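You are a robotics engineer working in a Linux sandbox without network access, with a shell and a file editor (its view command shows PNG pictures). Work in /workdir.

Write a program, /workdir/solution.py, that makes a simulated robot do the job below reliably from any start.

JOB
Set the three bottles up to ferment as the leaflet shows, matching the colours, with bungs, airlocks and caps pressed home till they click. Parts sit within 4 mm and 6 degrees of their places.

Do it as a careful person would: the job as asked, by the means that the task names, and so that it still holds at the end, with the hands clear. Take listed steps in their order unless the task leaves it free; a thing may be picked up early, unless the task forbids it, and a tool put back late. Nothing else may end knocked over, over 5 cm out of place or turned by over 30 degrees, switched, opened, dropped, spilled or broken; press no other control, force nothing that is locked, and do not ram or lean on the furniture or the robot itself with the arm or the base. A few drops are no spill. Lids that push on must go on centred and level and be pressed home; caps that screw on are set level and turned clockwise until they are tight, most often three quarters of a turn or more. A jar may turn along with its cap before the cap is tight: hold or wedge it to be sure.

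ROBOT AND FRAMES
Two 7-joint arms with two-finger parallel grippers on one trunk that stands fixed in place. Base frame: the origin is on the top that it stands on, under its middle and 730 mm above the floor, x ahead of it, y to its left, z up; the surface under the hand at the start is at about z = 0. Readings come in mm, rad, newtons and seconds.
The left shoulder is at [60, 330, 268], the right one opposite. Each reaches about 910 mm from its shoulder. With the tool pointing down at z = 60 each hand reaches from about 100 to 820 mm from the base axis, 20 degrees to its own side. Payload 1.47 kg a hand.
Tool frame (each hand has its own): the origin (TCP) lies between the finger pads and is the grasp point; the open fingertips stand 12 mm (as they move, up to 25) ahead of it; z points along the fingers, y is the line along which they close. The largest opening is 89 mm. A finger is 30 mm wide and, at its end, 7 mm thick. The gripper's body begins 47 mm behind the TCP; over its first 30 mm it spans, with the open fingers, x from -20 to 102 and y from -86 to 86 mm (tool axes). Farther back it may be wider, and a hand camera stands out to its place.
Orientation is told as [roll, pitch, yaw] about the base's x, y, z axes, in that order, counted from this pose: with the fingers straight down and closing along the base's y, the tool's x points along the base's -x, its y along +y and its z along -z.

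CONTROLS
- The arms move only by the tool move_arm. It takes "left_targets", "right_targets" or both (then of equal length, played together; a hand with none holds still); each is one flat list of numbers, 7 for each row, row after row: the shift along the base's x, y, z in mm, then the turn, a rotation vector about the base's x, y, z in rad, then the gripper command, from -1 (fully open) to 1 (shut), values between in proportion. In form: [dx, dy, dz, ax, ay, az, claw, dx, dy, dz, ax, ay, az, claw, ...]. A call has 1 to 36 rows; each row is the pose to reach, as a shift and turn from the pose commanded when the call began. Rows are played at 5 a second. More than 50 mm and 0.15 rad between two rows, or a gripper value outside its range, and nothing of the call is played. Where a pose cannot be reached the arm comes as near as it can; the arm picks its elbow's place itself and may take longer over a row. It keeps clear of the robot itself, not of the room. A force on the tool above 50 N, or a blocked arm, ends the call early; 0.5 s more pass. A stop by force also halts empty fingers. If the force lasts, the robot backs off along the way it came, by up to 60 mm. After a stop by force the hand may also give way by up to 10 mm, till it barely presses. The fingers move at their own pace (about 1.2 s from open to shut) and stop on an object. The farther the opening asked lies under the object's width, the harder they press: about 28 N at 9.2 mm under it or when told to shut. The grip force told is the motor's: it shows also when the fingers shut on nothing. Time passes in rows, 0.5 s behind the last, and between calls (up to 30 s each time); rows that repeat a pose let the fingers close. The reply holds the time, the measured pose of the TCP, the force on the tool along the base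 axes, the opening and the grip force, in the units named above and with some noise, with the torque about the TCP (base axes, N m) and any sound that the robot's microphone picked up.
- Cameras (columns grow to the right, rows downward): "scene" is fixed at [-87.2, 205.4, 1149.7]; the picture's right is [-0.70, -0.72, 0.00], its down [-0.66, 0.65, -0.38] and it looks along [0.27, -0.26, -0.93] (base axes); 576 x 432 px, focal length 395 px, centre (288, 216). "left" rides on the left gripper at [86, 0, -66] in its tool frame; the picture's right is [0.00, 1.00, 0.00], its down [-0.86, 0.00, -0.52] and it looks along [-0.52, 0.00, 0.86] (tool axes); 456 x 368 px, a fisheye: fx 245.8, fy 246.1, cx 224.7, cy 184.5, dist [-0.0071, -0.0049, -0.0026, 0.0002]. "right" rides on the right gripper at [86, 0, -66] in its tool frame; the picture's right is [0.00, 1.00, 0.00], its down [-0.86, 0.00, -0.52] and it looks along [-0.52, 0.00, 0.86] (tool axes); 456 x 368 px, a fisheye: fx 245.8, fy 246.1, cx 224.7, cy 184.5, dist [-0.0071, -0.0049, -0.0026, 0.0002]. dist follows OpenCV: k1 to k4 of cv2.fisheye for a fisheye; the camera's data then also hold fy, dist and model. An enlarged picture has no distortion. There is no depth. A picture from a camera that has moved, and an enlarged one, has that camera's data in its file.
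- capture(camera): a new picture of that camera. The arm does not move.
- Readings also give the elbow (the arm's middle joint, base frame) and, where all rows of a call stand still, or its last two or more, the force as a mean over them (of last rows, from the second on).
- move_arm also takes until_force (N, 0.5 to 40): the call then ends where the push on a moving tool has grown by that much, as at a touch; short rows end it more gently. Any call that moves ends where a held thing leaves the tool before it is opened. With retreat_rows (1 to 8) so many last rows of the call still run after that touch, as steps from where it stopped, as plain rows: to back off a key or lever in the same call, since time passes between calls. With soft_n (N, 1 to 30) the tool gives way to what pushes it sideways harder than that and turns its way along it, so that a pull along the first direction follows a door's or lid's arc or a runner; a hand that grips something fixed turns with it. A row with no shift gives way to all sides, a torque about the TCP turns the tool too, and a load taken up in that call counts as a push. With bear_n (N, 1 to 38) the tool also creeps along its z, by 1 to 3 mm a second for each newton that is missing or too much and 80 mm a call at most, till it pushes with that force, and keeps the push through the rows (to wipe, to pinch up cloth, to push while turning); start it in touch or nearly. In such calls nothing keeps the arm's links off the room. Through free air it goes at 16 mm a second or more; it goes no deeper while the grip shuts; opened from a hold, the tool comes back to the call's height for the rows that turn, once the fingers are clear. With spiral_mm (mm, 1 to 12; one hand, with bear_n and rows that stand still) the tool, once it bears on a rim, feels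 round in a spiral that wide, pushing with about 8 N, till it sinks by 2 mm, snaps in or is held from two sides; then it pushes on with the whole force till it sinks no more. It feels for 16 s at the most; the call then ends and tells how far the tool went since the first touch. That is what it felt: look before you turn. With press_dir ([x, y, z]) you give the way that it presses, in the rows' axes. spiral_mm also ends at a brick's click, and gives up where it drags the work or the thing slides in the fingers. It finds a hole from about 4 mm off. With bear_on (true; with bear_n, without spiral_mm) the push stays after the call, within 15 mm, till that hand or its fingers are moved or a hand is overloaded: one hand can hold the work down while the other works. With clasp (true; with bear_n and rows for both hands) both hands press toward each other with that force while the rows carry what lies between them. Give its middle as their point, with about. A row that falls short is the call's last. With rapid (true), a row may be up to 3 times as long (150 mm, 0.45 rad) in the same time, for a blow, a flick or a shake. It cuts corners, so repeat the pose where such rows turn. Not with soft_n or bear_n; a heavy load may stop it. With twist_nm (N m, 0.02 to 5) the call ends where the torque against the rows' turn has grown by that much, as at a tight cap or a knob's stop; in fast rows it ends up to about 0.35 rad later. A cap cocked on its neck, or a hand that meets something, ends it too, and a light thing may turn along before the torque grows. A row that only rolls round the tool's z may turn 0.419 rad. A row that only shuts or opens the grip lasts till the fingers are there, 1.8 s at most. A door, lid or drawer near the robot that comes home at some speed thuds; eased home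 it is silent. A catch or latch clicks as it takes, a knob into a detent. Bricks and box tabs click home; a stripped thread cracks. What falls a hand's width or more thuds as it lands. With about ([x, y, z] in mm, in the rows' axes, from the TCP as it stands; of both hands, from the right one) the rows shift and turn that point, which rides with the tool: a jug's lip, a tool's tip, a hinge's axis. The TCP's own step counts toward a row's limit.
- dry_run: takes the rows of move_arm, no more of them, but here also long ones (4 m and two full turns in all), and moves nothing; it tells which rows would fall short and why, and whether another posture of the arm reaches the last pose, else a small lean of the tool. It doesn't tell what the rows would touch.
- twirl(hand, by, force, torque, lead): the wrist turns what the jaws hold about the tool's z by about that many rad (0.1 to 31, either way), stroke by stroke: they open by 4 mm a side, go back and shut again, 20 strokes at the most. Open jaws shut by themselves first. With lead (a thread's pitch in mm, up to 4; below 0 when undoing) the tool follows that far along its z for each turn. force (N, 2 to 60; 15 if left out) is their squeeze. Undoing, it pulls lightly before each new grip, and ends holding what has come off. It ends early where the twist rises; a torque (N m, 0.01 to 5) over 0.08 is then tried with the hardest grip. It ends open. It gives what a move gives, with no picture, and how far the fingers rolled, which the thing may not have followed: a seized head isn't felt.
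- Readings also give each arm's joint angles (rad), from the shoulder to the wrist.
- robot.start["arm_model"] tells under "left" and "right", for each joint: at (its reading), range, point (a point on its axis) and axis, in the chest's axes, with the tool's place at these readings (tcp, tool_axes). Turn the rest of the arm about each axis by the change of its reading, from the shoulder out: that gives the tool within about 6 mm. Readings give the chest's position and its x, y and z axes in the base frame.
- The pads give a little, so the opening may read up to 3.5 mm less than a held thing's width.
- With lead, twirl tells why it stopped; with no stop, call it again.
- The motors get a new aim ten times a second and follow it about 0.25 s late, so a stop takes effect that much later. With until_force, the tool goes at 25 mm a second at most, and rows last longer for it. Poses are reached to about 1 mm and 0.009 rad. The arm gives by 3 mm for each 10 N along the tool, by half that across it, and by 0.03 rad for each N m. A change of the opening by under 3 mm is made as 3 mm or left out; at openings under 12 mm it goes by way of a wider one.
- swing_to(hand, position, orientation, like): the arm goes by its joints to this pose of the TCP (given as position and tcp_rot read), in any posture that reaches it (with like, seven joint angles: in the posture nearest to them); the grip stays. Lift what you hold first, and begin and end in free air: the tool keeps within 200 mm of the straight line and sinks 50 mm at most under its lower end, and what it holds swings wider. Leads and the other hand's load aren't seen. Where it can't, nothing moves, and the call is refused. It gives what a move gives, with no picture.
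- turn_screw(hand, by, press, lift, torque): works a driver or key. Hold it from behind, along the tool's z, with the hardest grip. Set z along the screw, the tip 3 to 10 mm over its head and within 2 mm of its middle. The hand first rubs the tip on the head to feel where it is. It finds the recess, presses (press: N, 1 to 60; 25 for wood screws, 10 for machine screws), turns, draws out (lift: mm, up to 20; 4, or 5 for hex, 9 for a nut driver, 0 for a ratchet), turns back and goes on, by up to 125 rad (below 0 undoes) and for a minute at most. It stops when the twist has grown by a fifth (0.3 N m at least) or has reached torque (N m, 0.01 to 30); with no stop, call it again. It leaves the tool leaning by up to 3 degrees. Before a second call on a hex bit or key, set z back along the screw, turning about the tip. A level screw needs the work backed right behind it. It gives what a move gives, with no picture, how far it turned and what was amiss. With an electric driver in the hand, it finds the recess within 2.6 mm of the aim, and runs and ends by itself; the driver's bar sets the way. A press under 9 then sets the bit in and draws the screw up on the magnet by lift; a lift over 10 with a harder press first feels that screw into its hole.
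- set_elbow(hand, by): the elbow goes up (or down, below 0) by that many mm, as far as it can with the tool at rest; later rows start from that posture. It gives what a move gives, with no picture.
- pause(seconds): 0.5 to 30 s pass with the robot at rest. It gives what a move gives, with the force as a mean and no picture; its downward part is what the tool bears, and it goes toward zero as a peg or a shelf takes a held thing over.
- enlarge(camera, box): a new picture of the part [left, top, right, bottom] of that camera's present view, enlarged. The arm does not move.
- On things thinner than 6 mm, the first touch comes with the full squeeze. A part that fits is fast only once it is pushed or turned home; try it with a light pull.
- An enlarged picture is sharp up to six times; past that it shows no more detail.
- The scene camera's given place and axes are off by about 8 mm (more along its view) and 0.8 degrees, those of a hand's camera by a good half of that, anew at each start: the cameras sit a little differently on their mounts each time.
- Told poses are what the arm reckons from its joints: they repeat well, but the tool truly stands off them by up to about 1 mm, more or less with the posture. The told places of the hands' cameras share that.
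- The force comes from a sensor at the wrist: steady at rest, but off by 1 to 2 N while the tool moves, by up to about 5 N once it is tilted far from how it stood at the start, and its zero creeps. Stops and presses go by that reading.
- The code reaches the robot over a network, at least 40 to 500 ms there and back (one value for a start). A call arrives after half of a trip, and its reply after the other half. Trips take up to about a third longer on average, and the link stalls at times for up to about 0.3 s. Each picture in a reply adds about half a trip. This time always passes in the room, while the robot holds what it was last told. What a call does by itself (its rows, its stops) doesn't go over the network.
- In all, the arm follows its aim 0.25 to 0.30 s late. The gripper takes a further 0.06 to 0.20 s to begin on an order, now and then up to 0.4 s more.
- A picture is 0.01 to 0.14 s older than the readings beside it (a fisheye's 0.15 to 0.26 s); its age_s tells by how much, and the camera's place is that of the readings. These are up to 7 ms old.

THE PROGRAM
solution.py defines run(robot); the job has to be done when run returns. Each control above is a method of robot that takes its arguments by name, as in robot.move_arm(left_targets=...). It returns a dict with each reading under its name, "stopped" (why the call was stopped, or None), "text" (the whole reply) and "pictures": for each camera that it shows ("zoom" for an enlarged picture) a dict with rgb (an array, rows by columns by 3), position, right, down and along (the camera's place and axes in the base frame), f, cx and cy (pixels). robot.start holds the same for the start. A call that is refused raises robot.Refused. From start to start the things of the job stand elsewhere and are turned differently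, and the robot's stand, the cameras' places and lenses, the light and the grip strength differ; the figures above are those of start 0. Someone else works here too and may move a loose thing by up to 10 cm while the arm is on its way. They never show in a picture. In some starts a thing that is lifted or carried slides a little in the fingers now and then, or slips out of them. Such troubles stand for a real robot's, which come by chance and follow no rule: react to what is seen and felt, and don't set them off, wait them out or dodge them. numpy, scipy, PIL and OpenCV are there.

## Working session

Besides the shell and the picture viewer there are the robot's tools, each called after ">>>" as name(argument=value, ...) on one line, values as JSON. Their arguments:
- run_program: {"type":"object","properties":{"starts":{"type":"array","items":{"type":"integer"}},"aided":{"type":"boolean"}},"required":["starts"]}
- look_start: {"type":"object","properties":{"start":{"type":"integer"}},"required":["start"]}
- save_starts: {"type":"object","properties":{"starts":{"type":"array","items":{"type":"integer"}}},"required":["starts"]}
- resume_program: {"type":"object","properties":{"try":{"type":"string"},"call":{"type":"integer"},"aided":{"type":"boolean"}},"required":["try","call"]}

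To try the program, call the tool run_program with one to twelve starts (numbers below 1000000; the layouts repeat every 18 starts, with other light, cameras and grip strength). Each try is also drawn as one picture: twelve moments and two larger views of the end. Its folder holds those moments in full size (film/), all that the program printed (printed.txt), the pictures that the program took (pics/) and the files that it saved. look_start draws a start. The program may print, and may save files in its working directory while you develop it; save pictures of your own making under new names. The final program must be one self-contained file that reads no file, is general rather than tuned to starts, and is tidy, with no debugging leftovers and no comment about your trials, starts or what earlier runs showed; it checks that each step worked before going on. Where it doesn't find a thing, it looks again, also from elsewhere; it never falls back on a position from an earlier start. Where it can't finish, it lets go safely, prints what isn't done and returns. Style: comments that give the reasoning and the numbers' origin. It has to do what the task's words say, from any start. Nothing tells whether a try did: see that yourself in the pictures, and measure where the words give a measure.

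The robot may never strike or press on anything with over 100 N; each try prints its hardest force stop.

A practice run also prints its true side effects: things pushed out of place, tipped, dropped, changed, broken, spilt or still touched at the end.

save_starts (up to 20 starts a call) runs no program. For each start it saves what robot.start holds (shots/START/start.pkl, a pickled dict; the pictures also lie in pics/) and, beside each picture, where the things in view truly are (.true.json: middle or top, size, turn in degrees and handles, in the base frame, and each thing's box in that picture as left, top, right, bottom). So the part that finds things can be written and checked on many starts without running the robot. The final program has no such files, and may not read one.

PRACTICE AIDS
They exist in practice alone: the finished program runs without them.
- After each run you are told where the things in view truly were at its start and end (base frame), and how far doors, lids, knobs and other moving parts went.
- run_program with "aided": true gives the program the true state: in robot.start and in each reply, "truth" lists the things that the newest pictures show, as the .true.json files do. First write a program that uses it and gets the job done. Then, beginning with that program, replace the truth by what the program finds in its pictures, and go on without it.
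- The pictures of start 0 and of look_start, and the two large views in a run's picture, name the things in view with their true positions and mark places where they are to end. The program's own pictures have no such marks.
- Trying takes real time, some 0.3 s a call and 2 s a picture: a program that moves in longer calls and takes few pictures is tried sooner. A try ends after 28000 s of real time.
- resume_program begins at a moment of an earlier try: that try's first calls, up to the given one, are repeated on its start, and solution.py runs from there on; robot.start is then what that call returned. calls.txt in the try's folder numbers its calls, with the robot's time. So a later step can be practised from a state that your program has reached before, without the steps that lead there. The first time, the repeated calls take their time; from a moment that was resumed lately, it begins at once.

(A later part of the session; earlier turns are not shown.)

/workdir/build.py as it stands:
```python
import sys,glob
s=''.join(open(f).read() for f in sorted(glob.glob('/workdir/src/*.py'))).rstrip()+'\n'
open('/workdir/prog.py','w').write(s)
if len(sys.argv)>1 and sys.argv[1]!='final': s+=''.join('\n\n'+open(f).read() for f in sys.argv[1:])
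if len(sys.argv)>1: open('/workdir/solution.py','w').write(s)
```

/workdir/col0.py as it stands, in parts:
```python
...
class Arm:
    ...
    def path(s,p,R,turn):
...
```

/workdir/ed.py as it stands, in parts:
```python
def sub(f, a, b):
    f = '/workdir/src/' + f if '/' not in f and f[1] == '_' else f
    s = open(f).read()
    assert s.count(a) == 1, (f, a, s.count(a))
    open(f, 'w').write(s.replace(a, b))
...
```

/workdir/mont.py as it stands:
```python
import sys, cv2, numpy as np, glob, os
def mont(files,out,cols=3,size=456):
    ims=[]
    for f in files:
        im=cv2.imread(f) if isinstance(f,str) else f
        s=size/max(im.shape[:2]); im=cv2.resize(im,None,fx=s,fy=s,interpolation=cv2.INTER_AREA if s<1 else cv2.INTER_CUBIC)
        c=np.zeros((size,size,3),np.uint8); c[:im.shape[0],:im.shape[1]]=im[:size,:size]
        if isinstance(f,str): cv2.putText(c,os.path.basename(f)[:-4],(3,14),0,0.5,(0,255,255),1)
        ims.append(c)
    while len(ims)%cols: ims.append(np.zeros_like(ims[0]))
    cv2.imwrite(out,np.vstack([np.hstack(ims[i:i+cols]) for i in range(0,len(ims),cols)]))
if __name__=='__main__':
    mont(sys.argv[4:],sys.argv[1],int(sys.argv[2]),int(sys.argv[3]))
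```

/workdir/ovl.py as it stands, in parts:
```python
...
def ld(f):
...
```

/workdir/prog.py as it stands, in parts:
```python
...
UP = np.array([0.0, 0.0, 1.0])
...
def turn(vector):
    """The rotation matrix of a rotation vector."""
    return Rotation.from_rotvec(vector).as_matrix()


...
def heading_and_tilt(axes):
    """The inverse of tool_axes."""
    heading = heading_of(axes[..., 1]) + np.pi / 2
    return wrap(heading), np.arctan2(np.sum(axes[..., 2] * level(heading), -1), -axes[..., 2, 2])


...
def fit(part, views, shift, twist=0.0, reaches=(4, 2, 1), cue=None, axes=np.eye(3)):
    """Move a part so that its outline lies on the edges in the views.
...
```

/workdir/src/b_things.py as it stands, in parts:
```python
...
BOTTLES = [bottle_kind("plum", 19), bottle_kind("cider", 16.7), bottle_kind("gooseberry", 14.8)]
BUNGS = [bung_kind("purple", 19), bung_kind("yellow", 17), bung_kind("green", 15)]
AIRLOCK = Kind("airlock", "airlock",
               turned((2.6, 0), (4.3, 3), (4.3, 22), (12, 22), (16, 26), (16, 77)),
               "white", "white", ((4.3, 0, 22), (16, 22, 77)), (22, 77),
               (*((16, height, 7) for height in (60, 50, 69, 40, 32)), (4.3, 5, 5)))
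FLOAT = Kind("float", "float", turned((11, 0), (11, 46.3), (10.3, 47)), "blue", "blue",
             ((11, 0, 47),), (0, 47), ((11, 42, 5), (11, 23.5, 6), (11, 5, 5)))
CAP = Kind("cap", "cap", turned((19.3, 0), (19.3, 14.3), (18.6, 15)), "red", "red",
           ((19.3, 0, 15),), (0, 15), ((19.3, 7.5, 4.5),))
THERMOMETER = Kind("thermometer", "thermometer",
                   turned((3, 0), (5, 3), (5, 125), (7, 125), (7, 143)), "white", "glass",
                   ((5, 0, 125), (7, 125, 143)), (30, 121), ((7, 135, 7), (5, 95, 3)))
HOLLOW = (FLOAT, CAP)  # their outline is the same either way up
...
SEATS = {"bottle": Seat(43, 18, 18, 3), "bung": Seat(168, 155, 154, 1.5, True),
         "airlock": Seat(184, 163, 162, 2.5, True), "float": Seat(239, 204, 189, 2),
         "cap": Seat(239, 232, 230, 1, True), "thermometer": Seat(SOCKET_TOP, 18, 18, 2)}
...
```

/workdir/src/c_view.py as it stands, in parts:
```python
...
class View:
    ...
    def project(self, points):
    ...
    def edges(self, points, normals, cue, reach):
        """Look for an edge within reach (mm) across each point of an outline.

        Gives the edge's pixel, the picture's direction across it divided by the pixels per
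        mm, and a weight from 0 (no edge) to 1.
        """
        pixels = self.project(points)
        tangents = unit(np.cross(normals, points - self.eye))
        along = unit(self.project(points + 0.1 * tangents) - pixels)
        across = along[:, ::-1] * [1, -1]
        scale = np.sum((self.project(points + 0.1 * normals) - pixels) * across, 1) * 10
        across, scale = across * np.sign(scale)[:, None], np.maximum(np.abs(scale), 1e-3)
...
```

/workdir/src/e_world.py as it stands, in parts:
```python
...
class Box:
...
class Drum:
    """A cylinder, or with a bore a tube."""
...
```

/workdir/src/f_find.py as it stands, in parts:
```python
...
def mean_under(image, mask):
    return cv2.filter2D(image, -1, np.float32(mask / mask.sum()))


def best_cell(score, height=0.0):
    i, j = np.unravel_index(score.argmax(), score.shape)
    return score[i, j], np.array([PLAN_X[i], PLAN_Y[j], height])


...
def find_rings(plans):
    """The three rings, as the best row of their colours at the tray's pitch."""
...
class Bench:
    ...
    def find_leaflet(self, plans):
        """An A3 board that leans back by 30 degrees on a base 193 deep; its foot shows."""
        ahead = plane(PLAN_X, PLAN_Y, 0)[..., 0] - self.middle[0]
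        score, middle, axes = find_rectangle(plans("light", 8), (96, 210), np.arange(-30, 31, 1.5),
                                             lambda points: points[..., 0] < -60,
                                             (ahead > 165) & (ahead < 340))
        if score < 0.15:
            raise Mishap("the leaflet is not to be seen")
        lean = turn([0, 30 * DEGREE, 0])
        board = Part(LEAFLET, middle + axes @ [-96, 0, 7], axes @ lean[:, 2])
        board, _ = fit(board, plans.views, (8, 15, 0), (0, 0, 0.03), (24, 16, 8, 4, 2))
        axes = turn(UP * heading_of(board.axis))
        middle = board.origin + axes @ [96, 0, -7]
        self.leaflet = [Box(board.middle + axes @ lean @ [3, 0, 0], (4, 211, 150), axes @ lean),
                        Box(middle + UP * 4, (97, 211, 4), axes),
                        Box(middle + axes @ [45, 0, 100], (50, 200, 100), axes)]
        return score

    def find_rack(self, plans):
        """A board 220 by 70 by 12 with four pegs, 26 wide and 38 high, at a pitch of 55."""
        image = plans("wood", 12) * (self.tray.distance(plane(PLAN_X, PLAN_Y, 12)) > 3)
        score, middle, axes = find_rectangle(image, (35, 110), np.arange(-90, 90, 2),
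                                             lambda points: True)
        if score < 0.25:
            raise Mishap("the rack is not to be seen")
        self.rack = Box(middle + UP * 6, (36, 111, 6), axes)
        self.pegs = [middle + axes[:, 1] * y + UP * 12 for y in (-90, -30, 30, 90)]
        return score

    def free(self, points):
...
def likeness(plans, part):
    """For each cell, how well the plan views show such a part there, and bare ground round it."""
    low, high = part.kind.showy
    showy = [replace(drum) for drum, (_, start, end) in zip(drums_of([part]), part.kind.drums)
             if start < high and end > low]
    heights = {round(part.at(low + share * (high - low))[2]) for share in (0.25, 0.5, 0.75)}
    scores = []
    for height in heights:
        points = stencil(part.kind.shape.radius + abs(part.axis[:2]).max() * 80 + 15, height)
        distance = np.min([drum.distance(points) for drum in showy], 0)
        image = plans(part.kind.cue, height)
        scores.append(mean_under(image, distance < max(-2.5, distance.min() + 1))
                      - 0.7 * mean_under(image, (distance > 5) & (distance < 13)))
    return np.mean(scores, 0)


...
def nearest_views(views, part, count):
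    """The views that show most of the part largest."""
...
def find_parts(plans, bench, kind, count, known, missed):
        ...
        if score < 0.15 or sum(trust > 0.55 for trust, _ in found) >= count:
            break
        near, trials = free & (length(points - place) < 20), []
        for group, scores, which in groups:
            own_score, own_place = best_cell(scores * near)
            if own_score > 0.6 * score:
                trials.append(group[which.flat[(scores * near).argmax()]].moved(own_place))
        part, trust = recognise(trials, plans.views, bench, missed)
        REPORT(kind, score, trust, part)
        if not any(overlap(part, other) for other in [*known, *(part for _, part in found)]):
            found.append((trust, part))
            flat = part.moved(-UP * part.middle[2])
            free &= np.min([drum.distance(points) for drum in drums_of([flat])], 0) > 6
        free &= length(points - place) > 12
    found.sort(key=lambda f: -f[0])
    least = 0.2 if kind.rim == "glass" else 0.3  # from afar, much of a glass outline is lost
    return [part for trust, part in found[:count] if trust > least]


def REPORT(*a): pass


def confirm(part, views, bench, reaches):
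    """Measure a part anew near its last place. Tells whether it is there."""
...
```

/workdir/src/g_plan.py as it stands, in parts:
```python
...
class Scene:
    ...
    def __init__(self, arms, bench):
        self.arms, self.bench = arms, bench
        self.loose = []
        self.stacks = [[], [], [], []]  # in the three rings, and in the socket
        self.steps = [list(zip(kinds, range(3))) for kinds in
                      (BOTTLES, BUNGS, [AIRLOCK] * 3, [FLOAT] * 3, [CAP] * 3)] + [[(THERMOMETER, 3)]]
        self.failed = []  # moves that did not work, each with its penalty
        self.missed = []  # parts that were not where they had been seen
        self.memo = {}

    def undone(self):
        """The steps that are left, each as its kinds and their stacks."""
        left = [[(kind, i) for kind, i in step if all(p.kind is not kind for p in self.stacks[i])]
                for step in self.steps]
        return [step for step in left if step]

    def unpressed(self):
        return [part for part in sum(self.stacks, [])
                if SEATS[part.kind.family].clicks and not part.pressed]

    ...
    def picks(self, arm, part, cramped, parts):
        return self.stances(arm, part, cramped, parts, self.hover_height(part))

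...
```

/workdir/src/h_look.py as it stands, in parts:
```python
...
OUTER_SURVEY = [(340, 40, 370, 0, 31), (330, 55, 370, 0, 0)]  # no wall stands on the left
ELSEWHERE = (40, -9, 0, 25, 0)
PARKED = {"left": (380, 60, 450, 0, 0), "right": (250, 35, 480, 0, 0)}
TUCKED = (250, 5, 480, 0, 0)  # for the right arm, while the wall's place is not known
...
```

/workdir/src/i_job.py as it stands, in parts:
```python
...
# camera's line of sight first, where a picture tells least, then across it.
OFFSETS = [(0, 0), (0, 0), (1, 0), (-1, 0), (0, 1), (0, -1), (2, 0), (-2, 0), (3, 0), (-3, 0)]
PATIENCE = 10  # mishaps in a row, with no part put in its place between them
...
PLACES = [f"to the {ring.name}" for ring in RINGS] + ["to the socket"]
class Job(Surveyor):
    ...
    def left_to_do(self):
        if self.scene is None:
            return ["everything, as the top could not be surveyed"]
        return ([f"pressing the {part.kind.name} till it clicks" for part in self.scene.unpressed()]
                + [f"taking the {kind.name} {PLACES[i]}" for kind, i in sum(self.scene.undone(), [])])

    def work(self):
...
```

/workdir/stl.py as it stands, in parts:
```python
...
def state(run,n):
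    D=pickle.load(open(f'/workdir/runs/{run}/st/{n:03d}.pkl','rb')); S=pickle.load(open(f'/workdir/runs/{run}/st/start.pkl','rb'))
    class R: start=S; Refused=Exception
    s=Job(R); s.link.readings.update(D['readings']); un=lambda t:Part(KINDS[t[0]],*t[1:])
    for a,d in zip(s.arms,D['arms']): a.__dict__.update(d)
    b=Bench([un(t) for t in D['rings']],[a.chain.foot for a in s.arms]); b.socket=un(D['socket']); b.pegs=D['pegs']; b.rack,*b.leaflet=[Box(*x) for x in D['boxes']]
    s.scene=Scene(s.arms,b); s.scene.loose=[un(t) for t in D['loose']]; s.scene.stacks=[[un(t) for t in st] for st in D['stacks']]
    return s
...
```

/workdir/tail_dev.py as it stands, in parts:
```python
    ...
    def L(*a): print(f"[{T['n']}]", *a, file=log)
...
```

```bash
cd /workdir; python3 build.py; cat ovl.py; cat > t30.py <<'E'
# bias of load-vs-seat along the camera's heading
from ovl import *
rows=[]
for f in sorted(sum((glob.glob(f'runs/{r}/ov/*e_seat_{sys.argv[2]}.pkl') for r in sys.argv[3:]),[])):
    g=f.replace(f'e_seat_{sys.argv[2]}',f'e_load_{sys.argv[1]}')
    if not os.path.exists(g): continue
    s=ld(f); l=ld(g)
    if not s['truth']: continue
    if l['part'].origin[2]>SEATS[sys.argv[1]].entry+20: continue
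    tl=min(l['truth'],key=lambda x:np.linalg.norm(l['part'].middle-x['centre']))
    ts=min((x for x in s['truth'] if 'float' not in x['name']),key=lambda x:np.linalg.norm(s['part'].middle-x['centre']))
    if tl['tilt']>0: continue
    lo,sl=fit(l['part'],l['views'],*l['a']); lo2,sl2=fit(l['part'],l['views'],(3,.7,3),(.01,.08,.01),(6,3,1.5,.8),*l['a'][3:]); so,ss=fit(s['part'],s['views'],*s['a'])
    ax=l['a'][4]; h=heading_and_tilt(ax)[0]; R=turn(UP*h)
    rows.append(np.r_[(lo.middle-tl['centre'])@R,(lo2.middle-tl['centre'])@R,(so.middle-ts['centre'])@R, ts['tilt'],sl,ss])
    print(f[5:17],os.path.basename(f)[:3],np.round(rows[-1],1))
rows=np.array(rows); np.set_printoptions(precision=2); print(len(rows),rows.mean(0),'\n',rows.std(0)); d=rows[:,:2]-rows[:,6:8]; print(d.mean(0),d.std(0)); d=rows[:,3:5]-rows[:,6:8]; print(d.mean(0),d.std(0))
E
OMP_NUM_THREADS=1 python3 t30.py cap airlock '02[0-5]*' | cut -c1-200 | tail -70
```

```text
import pickle, glob, sys, os
from prog import *
from mont import mont
np.set_printoptions(suppress=True,precision=2,linewidth=200)
KINDS={k.name:k for k in BOTTLES+BUNGS+RINGS+[AIRLOCK,FLOAT,CAP,THERMOMETER,SOCKET]}
def ld(f):
    d=pickle.load(open(f,'rb')); vs=[]
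    for p,depth,mount,grey in d['views']:
        class A: pass
        A.mount=mount; A.grey=grey
        v=View(p,A); v.depth=depth; vs.append(v)
    d['views']=vs; k=KINDS[d['part'][0]]
    d['part']=Part(k,d['part'][1],d['part'][2]); d['out']=Part(k,*d['out'])
    return d
def truth_of(d,part):
    x=min(d['truth'],key=lambda x:np.linalg.norm(part.middle-x['centre'])); return np.array(x['centre']),x['tilt']
def draw(v,parts,label=''):
    im=v.rgb[...,::-1].copy()
    for p,c in zip(parts,[(0,0,255),(255,0,0),(0,160,0)]):
        A=axes_round(p.axis); P,_=p.kind.shape.outline((v.eye-p.origin)@A,1.5); U=v.project(p.origin+P@A.T)
        for u in U: cv2.circle(im,(int(u[0]+.5),int(u[1]+.5)),0,c,-1)
    cv2.putText(im,label,(3,14),0,0.5,(0,255,255),1)
    return im
020_start0/o 474 [-0.5  0.1  0.1 -0.3  0.1  0.3 -0.4 -0.  -0.4  0.   0.9  1. ]
020_start0/o 506 [-0.1 -0.2  0.4 -0.3 -0.2  0.4 -0.5  0.4 -0.6  0.   0.8  0.9]
020_start0/o 511 [-0.1 -0.   0.2 -0.1 -0.   0.2 -0.4  0.3 -0.4  0.   0.8  1. ]
020_start0/o 564 [ 0.4 -0.1  0.2  0.5 -0.1  0.4  0.4  0.5 -0.6  0.   0.9  0.8]
020_start200 575 [-0.8  0.7  0.2 -0.6  0.7  0.3  0.3  0.2 -0.6  0.   0.8  0.8]
020_start200 602 [ 0.   0.9 -0.1  0.2  0.9  0.  -0.2  0.3 -0.3  0.   0.8  1. ]
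020_start200 934 [-1.7  0.4 -0.3 -1.5  0.4 -0.2 -0.4  0.8 -0.5  0.   0.9  0.9]
020_start202 450 [ 1.  -0.5  0.1  1.3 -0.5  0.6  0.8 -0.2 -0.7  0.   0.8  0.8]
020_start202 478 [ 0.7 -0.8 -0.1  0.8 -0.8  0.   1.  -0.9 -0.8  0.   0.8  0.8]
020_start202 506 [ 0.5 -0.9 -0.4  1.  -0.9 -0.2  0.9 -0.2 -0.6  0.   0.9  0.7]
020_start205 775 [-0.6  0.1  0.1 -0.4  0.1  0.2 -0.8 -0.1 -0.4  0.   0.9  1. ]
020_start205 883 [ 0.  -1.2  1.   0.3 -1.2  1.7  0.  -1.1 -0.5  0.   0.7  1. ]
020_start215 645 [-0.1 -0.6 -0.3 -0.2 -0.6 -0.4 -0.3 -0.2 -0.6  0.   0.8  0.7]
020_start215 675 [ 0.2  1.   0.1  0.5  1.   0.3 -0.2  1.3 -0.3  0.   0.9  1. ]
020_start215 712 [-0.  -0.1 -0.2 -0.4 -0.1 -0.3  0.6 -0.2 -0.6  0.   0.9  0.9]
023_start300 103 [-0.   0.2  0.2  0.4  0.2  0.5  0.3  0.1 -0.6  0.   0.8  0.9]
023_start300 104 [-0.6 -0.3 -0.3  0.  -0.2  0.   0.3  0.1 -0.5  0.   0.8  0.8]
023_start300 104 [-0.5 -0.3 -0.1 -0.1 -0.3  0.2  0.3  0.  -0.5  0.   0.8  0.8]
023_start300 974 [ 0.7  0.1 -0.5  0.9  0.1 -0.3  0.7  0.1 -0.6  0.   0.8  0.9]
024_start301 739 [111.7 -45.6 184.7 111.9 -45.6 184.9 111.  -44.8 125.4   0.    0.9   0.9]
024_start301 746 [111.3 -45.6 183.9 111.8 -45.6 184.2 110.7 -44.8 125.5   0.    0.9   0.8]
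024_start301 753 [110.5 -45.9 184.  111.  -45.9 184.4 110.8 -44.6 125.5   0.    0.9   0.8]
024_start301 760 [110.3 -45.4 184.3 110.8 -45.4 184.8 110.8 -44.7 125.5   0.    0.8   0.8]
024_start301 766 [110.3 -44.3 184.7 110.4 -44.3 184.6 110.7 -44.6 125.5   0.    0.9   0.9]
024_start301 773 [111.2 -44.9 184.3 111.5 -44.9 184.5 110.7 -44.5 125.5   0.    0.8   0.8]
024_start301 990 [ 0.3  0.5 -0.1  0.6  0.5  0.1  1.  -0.3 -0.4  0.   0.9  1. ]
024_start306 636 [-0.6  0.3  0.7 -0.1  0.3  0.9  0.4  1.4 -0.4  0.   0.9  0.7]
024_start306 693 [ 0.8  0.5 -0.3  0.8  0.5 -0.3  1.   0.1 -0.4  0.   0.8  0.9]
024_start306 699 [ 0.6  1.  -0.1  0.7  1.   0.   1.3  0.1 -0.5  0.   0.8  0.9]
024_start306 756 [-1.8 -0.3 -0.  -1.5 -0.3  0.2 -1.4 -0.7 -0.4  0.   0.9  0.9]
024_start314 473 [-1.5 -0.2 -0.6 -1.3 -0.2 -0.4 -1.9 -0.3 -0.6  0.   0.8  0.8]
024_start314 506 [-1.6  0.3 -0.3 -1.4  0.3 -0.2 -1.6  0.4 -0.7  0.   0.8  0.8]
024_start314 537 [-0.7 -0.1 -0.1 -0.2 -0.1  0.1 -1.5 -0.3 -0.4  0.   0.8  0.7]
025_start313 501 [-0.4 -0.4 -0.4 -0.  -0.4 -0.1  0.5 -0.5 -0.6  0.   0.8  0.9]
025_start313 545 [-1.2 -0.4 -0.2 -0.9 -0.4 -0.   0.4  0.  -0.6  0.   0.8  0.8]
025_start319 461 [-1.  -0.8 -0.8 -0.5 -0.8 -0.4 -0.1 -1.1 -0.5  0.   0.9  0.9]
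025_start319 465 [-0.2 -0.7 -0.6  0.2 -0.7 -0.2 -0.1 -1.  -0.5  0.   0.9  0.9]
025_start319 497 [-1.2 -0.3 -0.3 -0.7 -0.4  0.1 -0.3  0.6 -0.6  0.   0.8  0.8]
025_start319 589 [-0.3 -0.   0.2  0.1  0.   0.7  0.5 -0.6 -0.6  0.   0.9  0.9]
025_start320 727 [-0.9  0.4 -1.6 -0.3  0.4 -0.7  0.1  0.4 -0.8  0.   0.8  0.7]
025_start320 759 [-0.1  0.3 -0.6  0.1  0.3 -0.4 -2.7  0.3 -0.5  0.   0.8  0.7]
025_start320 766 [-0.4  0.4 -1.  -0.1  0.4 -0.8 -2.6  0.2 -0.5  0.   0.9  0.7]
025_start320 801 [-0.1 -0.9 -0.4 -0.1 -0.9 -0.5 -0.1 -0.2 -0.6  0.   0.9  1. ]
025_start320 834 [-0.3 -0.8  0.7 -0.3 -0.8  0.7 -0.3 -1.  -0.6  0.   0.9  0.7]
025_start322 657 [121.1  65.6 234.9 121.2  65.6 235.  185.3  -9.6 192.3   0.    0.9   0.7]
025_start322 690 [-110.6   37.2  244.4 -110.5   37.2  244.4 -110.7   37.2  185.5    0.     0.9    0.9]
025_start322 846 [-0.2  0.2 -1.   0.1  0.2 -0.8  0.4  0.2 -0.4  0.   0.8  0.9]
025_start323 104 [ 0.2 -1.  -0.2 -0.3 -0.8  0.9 -0.1 -0.5 -0.5  0.   0.7  0.9]
025_start323 105 [ 0.1 -0.4  0.8 -0.2 -0.4  1.6 -0.2 -0.6 -0.5  0.   0.8  0.9]
025_start323 944 [-1.5  0.3  0.2 -1.3  0.3  0.4 -0.2  0.2 -0.5  0.   0.9  1. ]
025_start323 994 [ 0.1  0.1  0.2  0.3  0.1  0.8 -0.1  0.2 -0.5  0.   0.8  1. ]
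51 [12.99 -3.38 30.98 13.21 -3.37 31.23 14.4  -4.75 21.72  0.    0.84  0.86] 
 [42.49 18.48 72.73 42.53 18.48 72.71 46.38 15.53 52.73  0.    0.05  0.09]
[-1.41  1.37] [ 8.91 10.45]
[-1.19  1.38] [ 8.93 10.45]
```

```bash
cd /workdir; cp -r src src_v2; awk 'length>100{print FILENAME": "FNR": "$0}' src/*.py; grep -n "REPORT" *.py | grep -v "^prog\|^solution" | cut -c1-160; python3 -m pyflakes prog.py 2>&1 | head; cat ed.py
```

```text
src/c_view.py: 91:             light = ((cv2.GaussianBlur(np.minimum(value, 1.08 * light) * bare, (0, 0), blur) + 0.002)
src/c_view.py: 215:         return np.concatenate([np.sum((view.project(centre + arms @ rotation.T) - pixels) * across, 1)
src/c_view.py: 222:                 seen.append((view, (sighting[0] - now.middle) @ turn(axes @ state[3:]), *sighting[1:]))
src/e_world.py: 35:         return np.where((out > 0) & (along > 0), np.sqrt(out ** 2 + along ** 2), np.maximum(out, along))
src/e_world.py: 48:     return Drum(np.array([place[0], place[1], (low + high) / 2]), UP, radius, (high - low) / 2, bore)
src/f_find.py: 79:         score = mean_under(image, border & (distance < 0)) - mean_under(image, border & (distance > 0))
src/g_plan.py: 183:                       (BOTTLES, BUNGS, [AIRLOCK] * 3, [FLOAT] * 3, [CAP] * 3)] + [[(THERMOMETER, 3)]]
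src/g_plan.py: 242:         return any(self.picks(arm, part, cramped, parts) for cramped in range(3) for arm in self.arms)
src/h_look.py: 138:         rings = [fit(ring, nearest_views(views, ring, 8), (5, 5, 0))[0] for ring in find_rings(plans)]
src/i_job.py: 96:         slid, better = fit(load, [view], (3, 0.7, 3), (0.01, 0.08, 0.01), (6, 3, 1.5, 0.8), cue, axes)
src/i_job.py: 310:                 + [f"taking the {kind.name} {PLACES[i]}" for kind, i in sum(self.scene.undone(), [])])
e4.py:25:    REPORT('hollow', part, rest.std() / light.mean())
e4.py:99:sub('/workdir/tail_dev.py',"    ww = Journey.winding_way","""    global REPORT
e4.py:100:    def REPORT(*a):
e5.py:21:sub('/workdir/t2.py',"prog.REPORT=lambda *a:rep.append(a)","prog.REPORT=lambda *a:a[0]!='hollow' and rep.append(a)")
e6.py:24:between('f_find.py','                part = group[which.flat','        REPORT(kind','''                trials.append(group[which.flat[(scores * near).a
t2.py:17:    rep=[]; prog.REPORT=lambda *a:a[0]!='hollow' and rep.append(a); t=time.time()
tail_dev.py:61:    global REPORT
tail_dev.py:62:    def REPORT(*a):
python3.13: No module named pyflakes
def sub(f, a, b):
    f = '/workdir/src/' + f if '/' not in f and f[1] == '_' else f
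    s = open(f).read()
    assert s.count(a) == 1, (f, a, s.count(a))
    open(f, 'w').write(s.replace(a, b))
def between(f, a, b, new):
    f = '/workdir/src/' + f if '/' not in f and f[1] == '_' else f
    s = open(f).read(); assert s.count(a) == 1, (f, a, s.count(a)); i = s.index(a); j = s.index(b, i + 1) if b else len(s)
    open(f, 'w').write(s[:i] + new + s[j:])
```

```bash
cd /workdir; cat > e8.py <<'E'
from ed import *
sub('c_view.py','''            light = ((cv2.GaussianBlur(np.minimum(value, 1.08 * light) * bare, (0, 0), blur) + 0.002)
                     / (cv2.GaussianBlur(bare, (0, 0), blur) + 0.002))
''','''            dimmed = np.minimum(value, 1.08 * light)
            light = ((cv2.GaussianBlur(dimmed * bare, (0, 0), blur) + 0.002)
                     / (cv2.GaussianBlur(bare, (0, 0), blur) + 0.002))
''')
sub('c_view.py','''        return np.concatenate([np.sum((view.project(centre + arms @ rotation.T) - pixels) * across, 1)
                               for view, arms, pixels, across, _ in seen])
''','''        return np.hstack([np.sum((view.project(centre + arms @ rotation.T) - pixels) * across, 1)
                          for view, arms, pixels, across, _ in seen])
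''')
sub('c_view.py','''                seen.append((view, (sighting[0] - now.middle) @ turn(axes @ state[3:]), *sighting[1:]))
''','''                points, *edges = sighting
                seen.append((view, (points - now.middle) @ turn(axes @ state[3:]), *edges))
''')
sub('c_view.py','''        Gives the edge's pixel,''','''        The cue tells which edges count: where a colour ends, where it gets darker outward
        ("white"), the outermost of those ("clear"), or any ("glass").

        Gives the edge's pixel,''')
sub('e_world.py','''        return np.where((out > 0) & (along > 0), np.sqrt(out ** 2 + along ** 2), np.maximum(out, along))
''','''        past_edge = (out > 0) & (along > 0)
        return np.where(past_edge, np.sqrt(out ** 2 + along ** 2), np.maximum(out, along))
''')
sub('e_world.py','''    return Drum(np.array([place[0], place[1], (low + high) / 2]), UP, radius, (high - low) / 2, bore)
''','''    return Drum(np.append(place[:2], (low + high) / 2), UP, radius, (high - low) / 2, bore)
''')
sub('f_find.py','''        score = mean_under(image, border & (distance < 0)) - mean_under(image, border & (distance > 0))
        found.append((*best_cell(score * allowed), axes))
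''','''        inner, outer = (mean_under(image, border & side) for side in (distance < 0, distance > 0))
        found.append((*best_cell((inner - outer) * allowed), axes))
''')
sub('f_find.py','''                        Box(middle + axes @ [45, 0, 100], (50, 200, 100), axes)]
        return score
''','''                        Box(middle + axes @ [45, 0, 100], (50, 200, 100), axes)]
''')
sub('f_find.py','''for y in (-90, -30, 30, 90)]
        return score
''','''for y in (-90, -30, 30, 90)]
''')
sub('f_find.py','at a pitch of 55.','at a pitch of 60.')
sub('f_find.py','''        REPORT(kind, score, trust, part)
''','')
sub('f_find.py','''def REPORT(*a): pass


''','')
sub('f_find.py','''    REPORT('hollow', part, rest.std() / light.mean())
''','')
sub('f_find.py','''    showy = [replace(drum) for drum, (_''','''    showy = [drum for drum, (_''')
sub('g_plan.py','''        self.steps = [list(zip(kinds, range(3))) for kinds in
                      (BOTTLES, BUNGS, [AIRLOCK] * 3, [FLOAT] * 3, [CAP] * 3)] + [[(THERMOMETER, 3)]]
''','''        # The leaflet's steps, each as its kinds and the stacks that they go to.
        self.steps = [list(zip(kinds, range(3)))
                      for kinds in (BOTTLES, BUNGS, [AIRLOCK] * 3, [FLOAT] * 3, [CAP] * 3)]
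        self.steps.append([(THERMOMETER, 3)])
''')
sub('g_plan.py','''        """The steps that are left, each as its kinds and their stacks."""''','''        """What is left of the steps."""''')
sub('g_plan.py','''        return any(self.picks(arm, part, cramped, parts) for cramped in range(3) for arm in self.arms)
''','''        return any(self.picks(arm, part, cramped, parts)
                   for cramped, arm in product(range(3), self.arms))
''')
sub('h_look.py','''        rings = [fit(ring, nearest_views(views, ring, 8), (5, 5, 0))[0] for ring in find_rings(plans)]
''','''        rings = [fit(ring, nearest_views(views, ring, 8), (5, 5, 0))[0]
                 for ring in find_rings(plans)]
''')
sub('h_look.py','''ELSEWHERE = (40, -9, 0, 25, 0)
''','''ELSEWHERE = (40, -9, 0, 25, 0)  # added to or taken from those poses, for another look
''')
sub('i_job.py','''        slid, better = fit(load, [view], (3, 0.7, 3), (0.01, 0.08, 0.01), (6, 3, 1.5, 0.8), cue, axes)
''','''        slid, better = fit(load, [view], (3, 0.7, 3), (0.01, 0.08, 0.01), (6, 3, 1.5, 0.8), cue,
                           axes)
''')
sub('i_job.py','''        return ([f"pressing the {part.kind.name} till it clicks" for part in self.scene.unpressed()]
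                + [f"taking the {kind.name} {PLACES[i]}" for kind, i in sum(self.scene.undone(), [])])
''','''        unplaced = sum(self.scene.undone(), [])
        return ([f"pressing the {part.kind.name} till it clicks" for part in self.scene.unpressed()]
                + [f"taking the {kind.name} {PLACES[i]}" for kind, i in unplaced])
''')
sub('i_job.py','OFFSETS = [(0, 0), (0, 0), (1, 0), (-1, 0), (0, 1), (0, -1), (2, 0), (-2, 0), (3, 0), (-3, 0)]','OFFSETS = [(0, 0), (0, 0), (-1, 0), (1, 0), (0, 1), (0, -1), (-2, 0), (2, 0), (-3, 0), (3, 0)]')
sub('/workdir/tail_dev.py','''    global REPORT
    def REPORT(*a):
        if a[0] == 'hollow': L('  HOLLOW', a[1].kind.name, a[1].middle, a[1].axis, f'{a[2]:.3f}')
''','''    global looks_hollow
    _lh = looks_hollow
    def looks_hollow(part, view):
        r = _lh(part, view); L('  HOLLOW', part.kind.name, part.middle, part.axis, r); return r
''')
E
python3 e8.py; python3 build.py tail_dev.py; awk 'length>100{print FILENAME": "FNR": "$0}' src/*.py; python3 -c "import solution"; cat t2.py | cut -c1-200; free -m
```

```text
from dl import *
import prog, sv, gc
NAME=sv.NAME
def first(i):
    j=load(RUNS[i])
    for v in j.views:
        if v.robot_balls is None: print('no balls')
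        v.screen([])
    R0=find_rings(Plans(j.views))
    for a in j.arms:
        a.mount=np.zeros(6); a.mount,_=fit_mount(j.close[a.name]+a.survey,min(R0,key=lambda r:np.linalg.norm(r.origin-a.chain.foot)))
    for v in j.views: v.remount(v.arm.mount); v.screen([])
    P=Plans(j.views); rings=[fit(r,nearest_views(j.views,r,8),(5,5,0))[0] for r in find_rings(P)]
    B=Bench(rings,[a.chain.foot for a in j.arms]); sc=B.find_leaflet(P),B.find_rack(P); j.scene=Scene(j.arms,B)
    return j
def check(j,label):
    rep=[]; prog.REPORT=lambda *a:a[0]!='hollow' and rep.append(a); t=time.time()
    j.take_stock(j.views); out=[]; j.rep=rep
    for kind,score,trust,p in rep:
        T=[x for x in j.truth if x['name']==NAME.get(p.kind.name,p.kind.name)] or [dict(centre=[0,0,999],tilt=0)]; x=min(T,key=lambda x:np.linalg.norm(p.middle-x['centre'])); e=p.middle-x['centre']
        tl=np.degrees(angle_between(p.axis,UP)); good=np.linalg.norm(e)<4.5 and abs(tl-x['tilt'])<6; taken=any(p is q for q in j.scene.loose)
        if good and taken: out.append(f"{kind.name[:3]} {score:.2f}/{trust:.2f}") if trust<0.6 else 0
        elif taken: out.append(f"[WRONG {kind.name} {score:.2f}/{trust:.2f} {e.round()} at {p.middle.round()} tilt {tl:.0f}/{x['tilt']}]")
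        elif good and not any(overlap(p,q) for q in j.scene.loose): out.append(f"[LOST {kind.name} {score:.2f}/{trust:.2f}]")
        elif trust>0.2 and not any(overlap(p,q) for q in j.scene.parts()): out.append(f"(ghost {kind.name[:3]} {score:.2f}/{trust:.2f})")
    for x in j.truth:
        if x['name'] in [NAME.get(k.name,k.name) for k,_ in sum(j.scene.undone(),[])] and x['centre'][2]<100 and not any(np.linalg.norm(p.middle-x['centre'])<12 for p in j.scene.parts()): out.append(f
    print(label,f"{len(j.scene.loose)}/{len(sum(j.scene.undone(),[]))}",'%.0fs'%(time.time()-t),*out,flush=True)
if __name__=='__main__':
  for a in sys.argv[1:]:
    j=sv.resurvey(a.split(':')[0],int(a.split(':')[1])) if ':' in a else first(int(a))
    check(j,a); del j; gc.collect()
               total        used        free      shared  buff/cache   available
Mem:            3984         399        2982          13         845        3584
Swap:              0           0           0
```

>>> run_program(starts=[325,327,329,330,333], aided=true)

```text
start 325: the program ran to its end; ended at 889 s after 601 calls; force stops 0; side effects: none; picture: runs/026_start325/film.png
truly, at the start (base frame, mm): plum wine bottle middle [359.0, 355.0, 75.0], turned 2.0 degrees; airlock float middle [142.0, 115.0, 24.0], turned -32.0 degrees; cider bottle middle [582.0, 205.0, 75.0], turned 68.0 degrees; airlock float middle [321.0, 97.0, 24.0], turned 76.0 degrees; gooseberry wine bottle middle [341.0, 526.0, 75.0], turned 56.0 degrees; airlock float middle [501.0, 160.0, 24.0], turned 153.0 degrees; thermometer middle [381.0, -341.0, 84.0], turned -94.0 degrees; purple bung middle [239.0, 404.0, 15.0], turned 14.0 degrees; airlock middle [436.0, -378.0, 16.0], turned -30.0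 degrees; dust cap middle [482.0, -135.0, 8.0], turned -4.0 degrees; yellow bung middle [279.0, -86.0, 15.0], turned -29.0 degrees; airlock middle [453.0, -113.0, 16.0], turned 139.0 degrees; dust cap middle [224.0, -228.0, 8.0], turned -120.0 degrees; green bung middle [588.0, 396.0, 15.0], turned 164.0 degrees; airlock middle [187.0, -5.0, 16.0], turned -34.0 degrees; dust cap middle [208.0, -331.0, 8.0], turned -79.0 degrees
truly, at the end (base frame, mm): plum wine bottle middle [390.0, 205.0, 93.0], turned -58.0 degrees; airlock float middle [391.0, -5.0, 213.0], turned -48.0 degrees; cider bottle middle [390.0, 100.0, 93.0], turned 53.0 degrees; airlock float middle [388.0, 101.0, 213.0], turned -134.0 degrees; gooseberry wine bottle middle [390.0, -5.0, 93.0], turned 56.0 degrees; airlock float middle [391.0, 206.0, 213.0], turned 122.0 degrees; thermometer middle [390.0, -71.0, 90.0], turned -124.0 degrees; purple bung middle [390.0, 205.0, 169.0], turned 15.0 degrees; airlock middle [390.0, 100.0, 201.0], turned 34.0 degrees; dust cap middle [390.0, 100.0, 238.0], turned 25.0 degrees; yellow bung middle [390.0, 100.0, 169.0], turned -15.0 degrees; airlock middle [390.0, -5.0, 201.0], turned 167.0 degrees; dust cap middle [390.0, -5.0, 238.0], turned -105.0 degrees; green bung middle [390.0, -5.0, 169.0], turned 149.0 degrees; airlock middle [390.0, 205.0, 201.0], turned 74.0 degrees; dust cap middle [390.0, 205.0, 238.0], turned -5.0 degrees
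taking the gooseberry bottle to the green ring
taking the cider bottle to the yellow ring
taking the plum bottle to the purple ring
taking the yellow bung to the yellow ring
taking the green bung to the green ring
taking the purple bung to the purple ring
taking the airlock to the purple ring
taking the airlock to the yellow ring
taking the airlock to the green ring
stopped in row 6 (right hand): the held thing left the tool
taking the airlock to the green ring
taking the float to the green ring
taking the float to the purple ring
taking the float to the yellow ring
taking the cap to the yellow ring
taking the cap to the green ring
taking the cap to the purple ring
taking the thermometer to the socket
done

start 327: the program ran to its end; ended at 770 s after 544 calls; force stops 0; side effects: none; picture: runs/026_start327/film.png
truly, at the start (base frame, mm): plum wine bottle middle [497.0, 466.0, 75.0], turned -53.0 degrees; airlock float middle [480.0, 81.0, 24.0], turned 23.0 degrees; cider bottle middle [265.0, 339.0, 75.0], turned 0.0 degrees; airlock float middle [179.0, -29.0, 24.0], turned -4.0 degrees; gooseberry wine bottle middle [168.0, 465.0, 75.0], turned 95.0 degrees; airlock float middle [161.0, 249.0, 24.0], turned -52.0 degrees; thermometer middle [383.0, -268.0, 84.0], turned -81.0 degrees; purple bung middle [263.0, 249.0, 15.0], turned -26.0 degrees; airlock middle [185.0, 90.0, 16.0], turned -115.0 degrees; dust cap middle [475.0, -82.0, 8.0], turned 151.0 degrees; yellow bung middle [150.0, 150.0, 15.0], turned 95.0 degrees; airlock middle [440.0, -255.0, 16.0], turned -136.0 degrees; dust cap middle [235.0, -59.0, 8.0], turned 40.0 degrees; green bung middle [268.0, 577.0, 15.0], turned -57.0 degrees; airlock middle [477.0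, -141.0, 16.0], turned -37.0 degrees; dust cap middle [117.0, -202.0, 8.0], turned 2.0 degrees
truly, at the end (base frame, mm): plum wine bottle middle [391.0, 305.0, 93.0], turned -53.0 degrees; airlock float middle [390.0, 95.0, 213.0], turned -9.0 degrees; cider bottle middle [391.0, 200.0, 93.0], turned 0.0 degrees; airlock float middle [391.0, 305.0, 213.0], turned -5.0 degrees; gooseberry wine bottle middle [389.0, 95.0, 93.0], turned 49.0 degrees; airlock float middle [391.0, 199.0, 213.0], turned 38.0 degrees; thermometer middle [390.0, 30.0, 90.0], turned -96.0 degrees; purple bung middle [391.0, 305.0, 169.0], turned 38.0 degrees; airlock middle [391.0, 200.0, 201.0], turned -28.0 degrees; dust cap middle [389.0, 95.0, 238.0], turned 91.0 degrees; yellow bung middle [391.0, 200.0, 169.0], turned 109.0 degrees; airlock middle [389.0, 95.0, 201.0], turned -30.0 degrees; dust cap middle [391.0, 200.0, 238.0], turned 56.0 degrees; green bung middle [389.0, 95.0, 169.0], turned -105.0 degrees; airlock middle [391.0, 305.0, 201.0], turned 77.0 degrees; dust cap middle [391.0, 305.0, 238.0], turned -28.0 degrees
taking the plum bottle to the purple ring
taking the cider bottle to the yellow ring
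taking the gooseberry bottle to the green ring
taking the green bung to the green ring
taking the yellow bung to the yellow ring
taking the purple bung to the purple ring
taking the airlock to the yellow ring
taking the airlock to the green ring
taking the airlock to the purple ring
taking the float to the purple ring
taking the float to the green ring
taking the float to the yellow ring
taking the cap to the green ring
taking the cap to the yellow ring
taking the cap to the purple ring
taking the thermometer to the socket
done

start 329: the program ran to its end; ended at 969 s after 569 calls; force stops 0; side effects: none; picture: runs/026_start329/film.png
truly, at the start (base frame, mm): plum wine bottle middle [531.0, 393.0, 75.0], turned -102.0 degrees; airlock float middle [492.0, -38.0, 24.0], turned 33.0 degrees; cider bottle middle [287.0, 200.0, 75.0], turned -99.0 degrees; airlock float middle [296.0, -166.0, 24.0], turned -15.0 degrees; gooseberry wine bottle middle [301.0, 329.0, 75.0], turned 115.0 degrees; airlock float middle [297.0, 102.0, 24.0], turned 58.0 degrees; thermometer middle [380.0, -425.0, 84.0], turned -90.0 degrees; purple bung middle [404.0, 214.0, 15.0], turned 87.0 degrees; airlock middle [469.0, -237.0, 16.0], turned -144.0 degrees; dust cap middle [500.0, -115.0, 8.0], turned -47.0 degrees; yellow bung middle [258.0, -54.0, 15.0], turned -126.0 degrees; airlock middle [492.0, -335.0, 16.0], turned -33.0 degrees; dust cap middle [453.0, -306.0, 8.0], turned -73.0 degrees; green bung middle [176.0, -45.0, 15.0], turned 7.0 degrees; airlock middle [247.0, -305.0, 16.0], turned 67.0 degrees; dust cap middle [266.0, -403.0, 8.0], turned 122.0 degrees
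truly, at the end (base frame, mm): plum wine bottle middle [390.0, 104.0, 93.0], turned -102.0 degrees; airlock float middle [391.0, 1.0, 213.0], turned 16.0 degrees; cider bottle middle [391.0, 0.0, 93.0], turned -114.0 degrees; airlock float middle [391.0, 104.0, 213.0], turned -7.0 degrees; gooseberry wine bottle middle [390.0, -105.0, 93.0], turned 70.0 degrees; airlock float middle [392.0, -107.0, 213.0], turned -79.0 degrees; thermometer middle [390.0, -170.0, 90.0], turned -135.0 degrees; purple bung middle [390.0, 104.0, 169.0], turned 43.0 degrees; airlock middle [390.0, -105.0, 201.0], turned -16.0 degrees; dust cap middle [390.0, 104.0, 238.0], turned 147.0 degrees; yellow bung middle [391.0, 0.0, 169.0], turned -72.0 degrees; airlock middle [390.0, 104.0, 201.0], turned -13.0 degrees; dust cap middle [390.0, -105.0, 238.0], turned -73.0 degrees; green bung middle [390.0, -105.0, 169.0], turned 8.0 degrees; airlock middle [391.0, 0.0, 201.0], turned 33.0 degrees; dust cap middle [391.0, 0.0, 238.0], turned 137.0 degrees
taking the cider bottle to the yellow ring
taking the plum bottle to the purple ring
taking the gooseberry bottle to the green ring
taking the green bung to the green ring
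taking the yellow bung to the yellow ring
taking the purple bung to the purple ring
taking the airlock to the green ring
taking the airlock to the purple ring
taking the airlock aside
taking the airlock to the yellow ring
taking the float to the purple ring
taking the float to the yellow ring
taking the float to the green ring
taking the cap to the green ring
taking the cap to the purple ring
taking the cap to the yellow ring
taking the thermometer to the socket
done

start 330: the program ran to its end; ended at 1109 s after 575 calls; force stops 0; side effects: none; picture: runs/026_start330/film.png
truly, at the start (base frame, mm): plum wine bottle middle [426.0, 446.0, 75.0], turned -178.0 degrees; airlock float middle [194.0, -96.0, 24.0], turned 53.0 degrees; cider bottle middle [481.0, 323.0, 75.0], turned -93.0 degrees; airlock float middle [181.0, 111.0, 24.0], turned -18.0 degrees; gooseberry wine bottle middle [648.0, 274.0, 75.0], turned 87.0 degrees; airlock float middle [260.0, 179.0, 24.0], turned 163.0 degrees; thermometer middle [457.0, -351.0, 84.0], turned -74.0 degrees; purple bung middle [527.0, 221.0, 15.0], turned 156.0 degrees; airlock middle [155.0, -146.0, 16.0], turned -134.0 degrees; dust cap middle [222.0, 7.0, 8.0], turned -156.0 degrees; yellow bung middle [490.0, 19.0, 15.0], turned 116.0 degrees; airlock middle [335.0, -172.0, 16.0], turned -144.0 degrees; dust cap middle [293.0, -154.0, 8.0], turned 52.0 degrees; green bung middle [195.0, 271.0, 15.0], turned 163.0 degrees; airlock middle [464.0, -166.0, 16.0], turned 73.0 degrees; dust cap middle [249.0, 127.0, 8.0], turned -100.0 degrees
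truly, at the end (base frame, mm): plum wine bottle middle [391.0, 205.0, 93.0], turned -177.0 degrees; airlock float middle [392.0, 204.0, 213.0], turned 70.0 degrees; cider bottle middle [391.0, 100.0, 93.0], turned -107.0 degrees; airlock float middle [391.0, -5.0, 213.0], turned -16.0 degrees; gooseberry wine bottle middle [391.0, -5.0, 93.0], turned 72.0 degrees; airlock float middle [391.0, 100.0, 213.0], turned 102.0 degrees; thermometer middle [390.0, -70.0, 90.0], turned -89.0 degrees; purple bung middle [391.0, 205.0, 169.0], turned 154.0 degrees; airlock middle [391.0, 205.0, 201.0], turned -30.0 degrees; dust cap middle [391.0, 100.0, 238.0], turned -171.0 degrees; yellow bung middle [391.0, 100.0, 169.0], turned 56.0 degrees; airlock middle [391.0, 100.0, 201.0], turned 24.0 degrees; dust cap middle [391.0, 205.0, 238.0], turned 21.0 degrees; green bung middle [391.0, -5.0, 169.0], turned 164.0 degrees; airlock middle [391.0, -5.0, 201.0], turned 27.0 degrees; dust cap middle [391.0, -5.0, 238.0], turned -160.0 degrees
taking the plum bottle to the purple ring
taking the cider bottle to the yellow ring
taking the gooseberry bottle to the green ring
taking the purple bung to the purple ring
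taking the yellow bung to the yellow ring
taking the green bung to the green ring
taking the airlock to the purple ring
taking the airlock to the yellow ring
taking the airlock to the green ring
taking the airlock aside
taking the airlock to the green ring
taking the float to the purple ring
taking the float to the green ring
taking the float to the yellow ring
taking the cap to the green ring
taking the cap to the yellow ring
taking the cap to the purple ring
taking the thermometer to the socket
done

start 333: the program ran to its end; ended at 1094 s after 619 calls; force stops 0; side effects: none; picture: runs/026_start333/film.png
truly, at the start (base frame, mm): plum wine bottle middle [219.0, 620.0, 75.0], turned 156.0 degrees; airlock float middle [141.0, -26.0, 24.0], turned 132.0 degrees; cider bottle middle [272.0, 419.0, 75.0], turned -92.0 degrees; airlock float middle [427.0, 252.0, 24.0], turned -15.0 degrees; gooseberry wine bottle middle [171.0, 514.0, 75.0], turned 12.0 degrees; airlock float middle [83.0, 45.0, 24.0], turned -7.0 degrees; thermometer middle [280.0, -275.0, 84.0], turned -90.0 degrees; purple bung middle [431.0, 371.0, 15.0], turned 179.0 degrees; airlock middle [336.0, 204.0, 34.0], turned -6.0 degrees; dust cap middle [418.0, 156.0, 8.0], turned -119.0 degrees; yellow bung middle [521.0, 175.0, 15.0], turned -70.0 degrees; airlock middle [219.0, -99.0, 16.0], turned -21.0 degrees; dust cap middle [84.0, -189.0, 8.0], turned -50.0 degrees; green bung middle [175.0, 246.0, 15.0], turned -154.0 degrees; airlock middle [359.0, -113.0, 16.0], turned 3.0 degrees; dust cap middle [412.0, -108.0, 8.0], turned -30.0 degrees
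truly, at the end (base frame, mm): plum wine bottle middle [290.0, 256.0, 93.0], turned 97.0 degrees; airlock float middle [292.0, 256.0, 213.0], turned 146.0 degrees; cider bottle middle [290.0, 150.0, 93.0], turned -152.0 degrees; airlock float middle [292.0, 149.0, 213.0], turned -82.0 degrees; gooseberry wine bottle middle [291.0, 45.0, 93.0], turned -123.0 degrees; airlock float middle [290.0, 44.0, 213.0], turned -38.0 degrees; thermometer middle [290.0, -20.0, 90.0], turned 134.0 degrees; purple bung middle [290.0, 256.0, 169.0], turned -167.0 degrees; airlock middle [290.0, 256.0, 201.0], turned 50.0 degrees; dust cap middle [291.0, 45.0, 238.0], turned -147.0 degrees; yellow bung middle [290.0, 150.0, 169.0], turned -85.0 degrees; airlock middle [291.0, 45.0, 201.0], turned 28.0 degrees; dust cap middle [290.0, 256.0, 238.0], turned -35.0 degrees; green bung middle [291.0, 45.0, 169.0], turned -95.0 degrees; airlock middle [290.0, 150.0, 201.0], turned -117.0 degrees; dust cap middle [290.0, 150.0, 238.0], turned 0.0 degrees
taking the airlock aside
taking the plum bottle to the purple ring
taking the cider bottle to the yellow ring
taking the gooseberry bottle to the green ring
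taking the yellow bung to the yellow ring
taking the purple bung to the purple ring
taking the green bung to the green ring
taking the airlock to the purple ring
taking the airlock to the yellow ring
taking the airlock aside
taking the airlock to the green ring
taking the airlock to the green ring
taking the float to the purple ring
taking the float to the yellow ring
taking the float to the green ring
taking the cap to the green ring
taking the cap to the yellow ring
taking the cap to the purple ring
taking the thermometer to the socket
done
```

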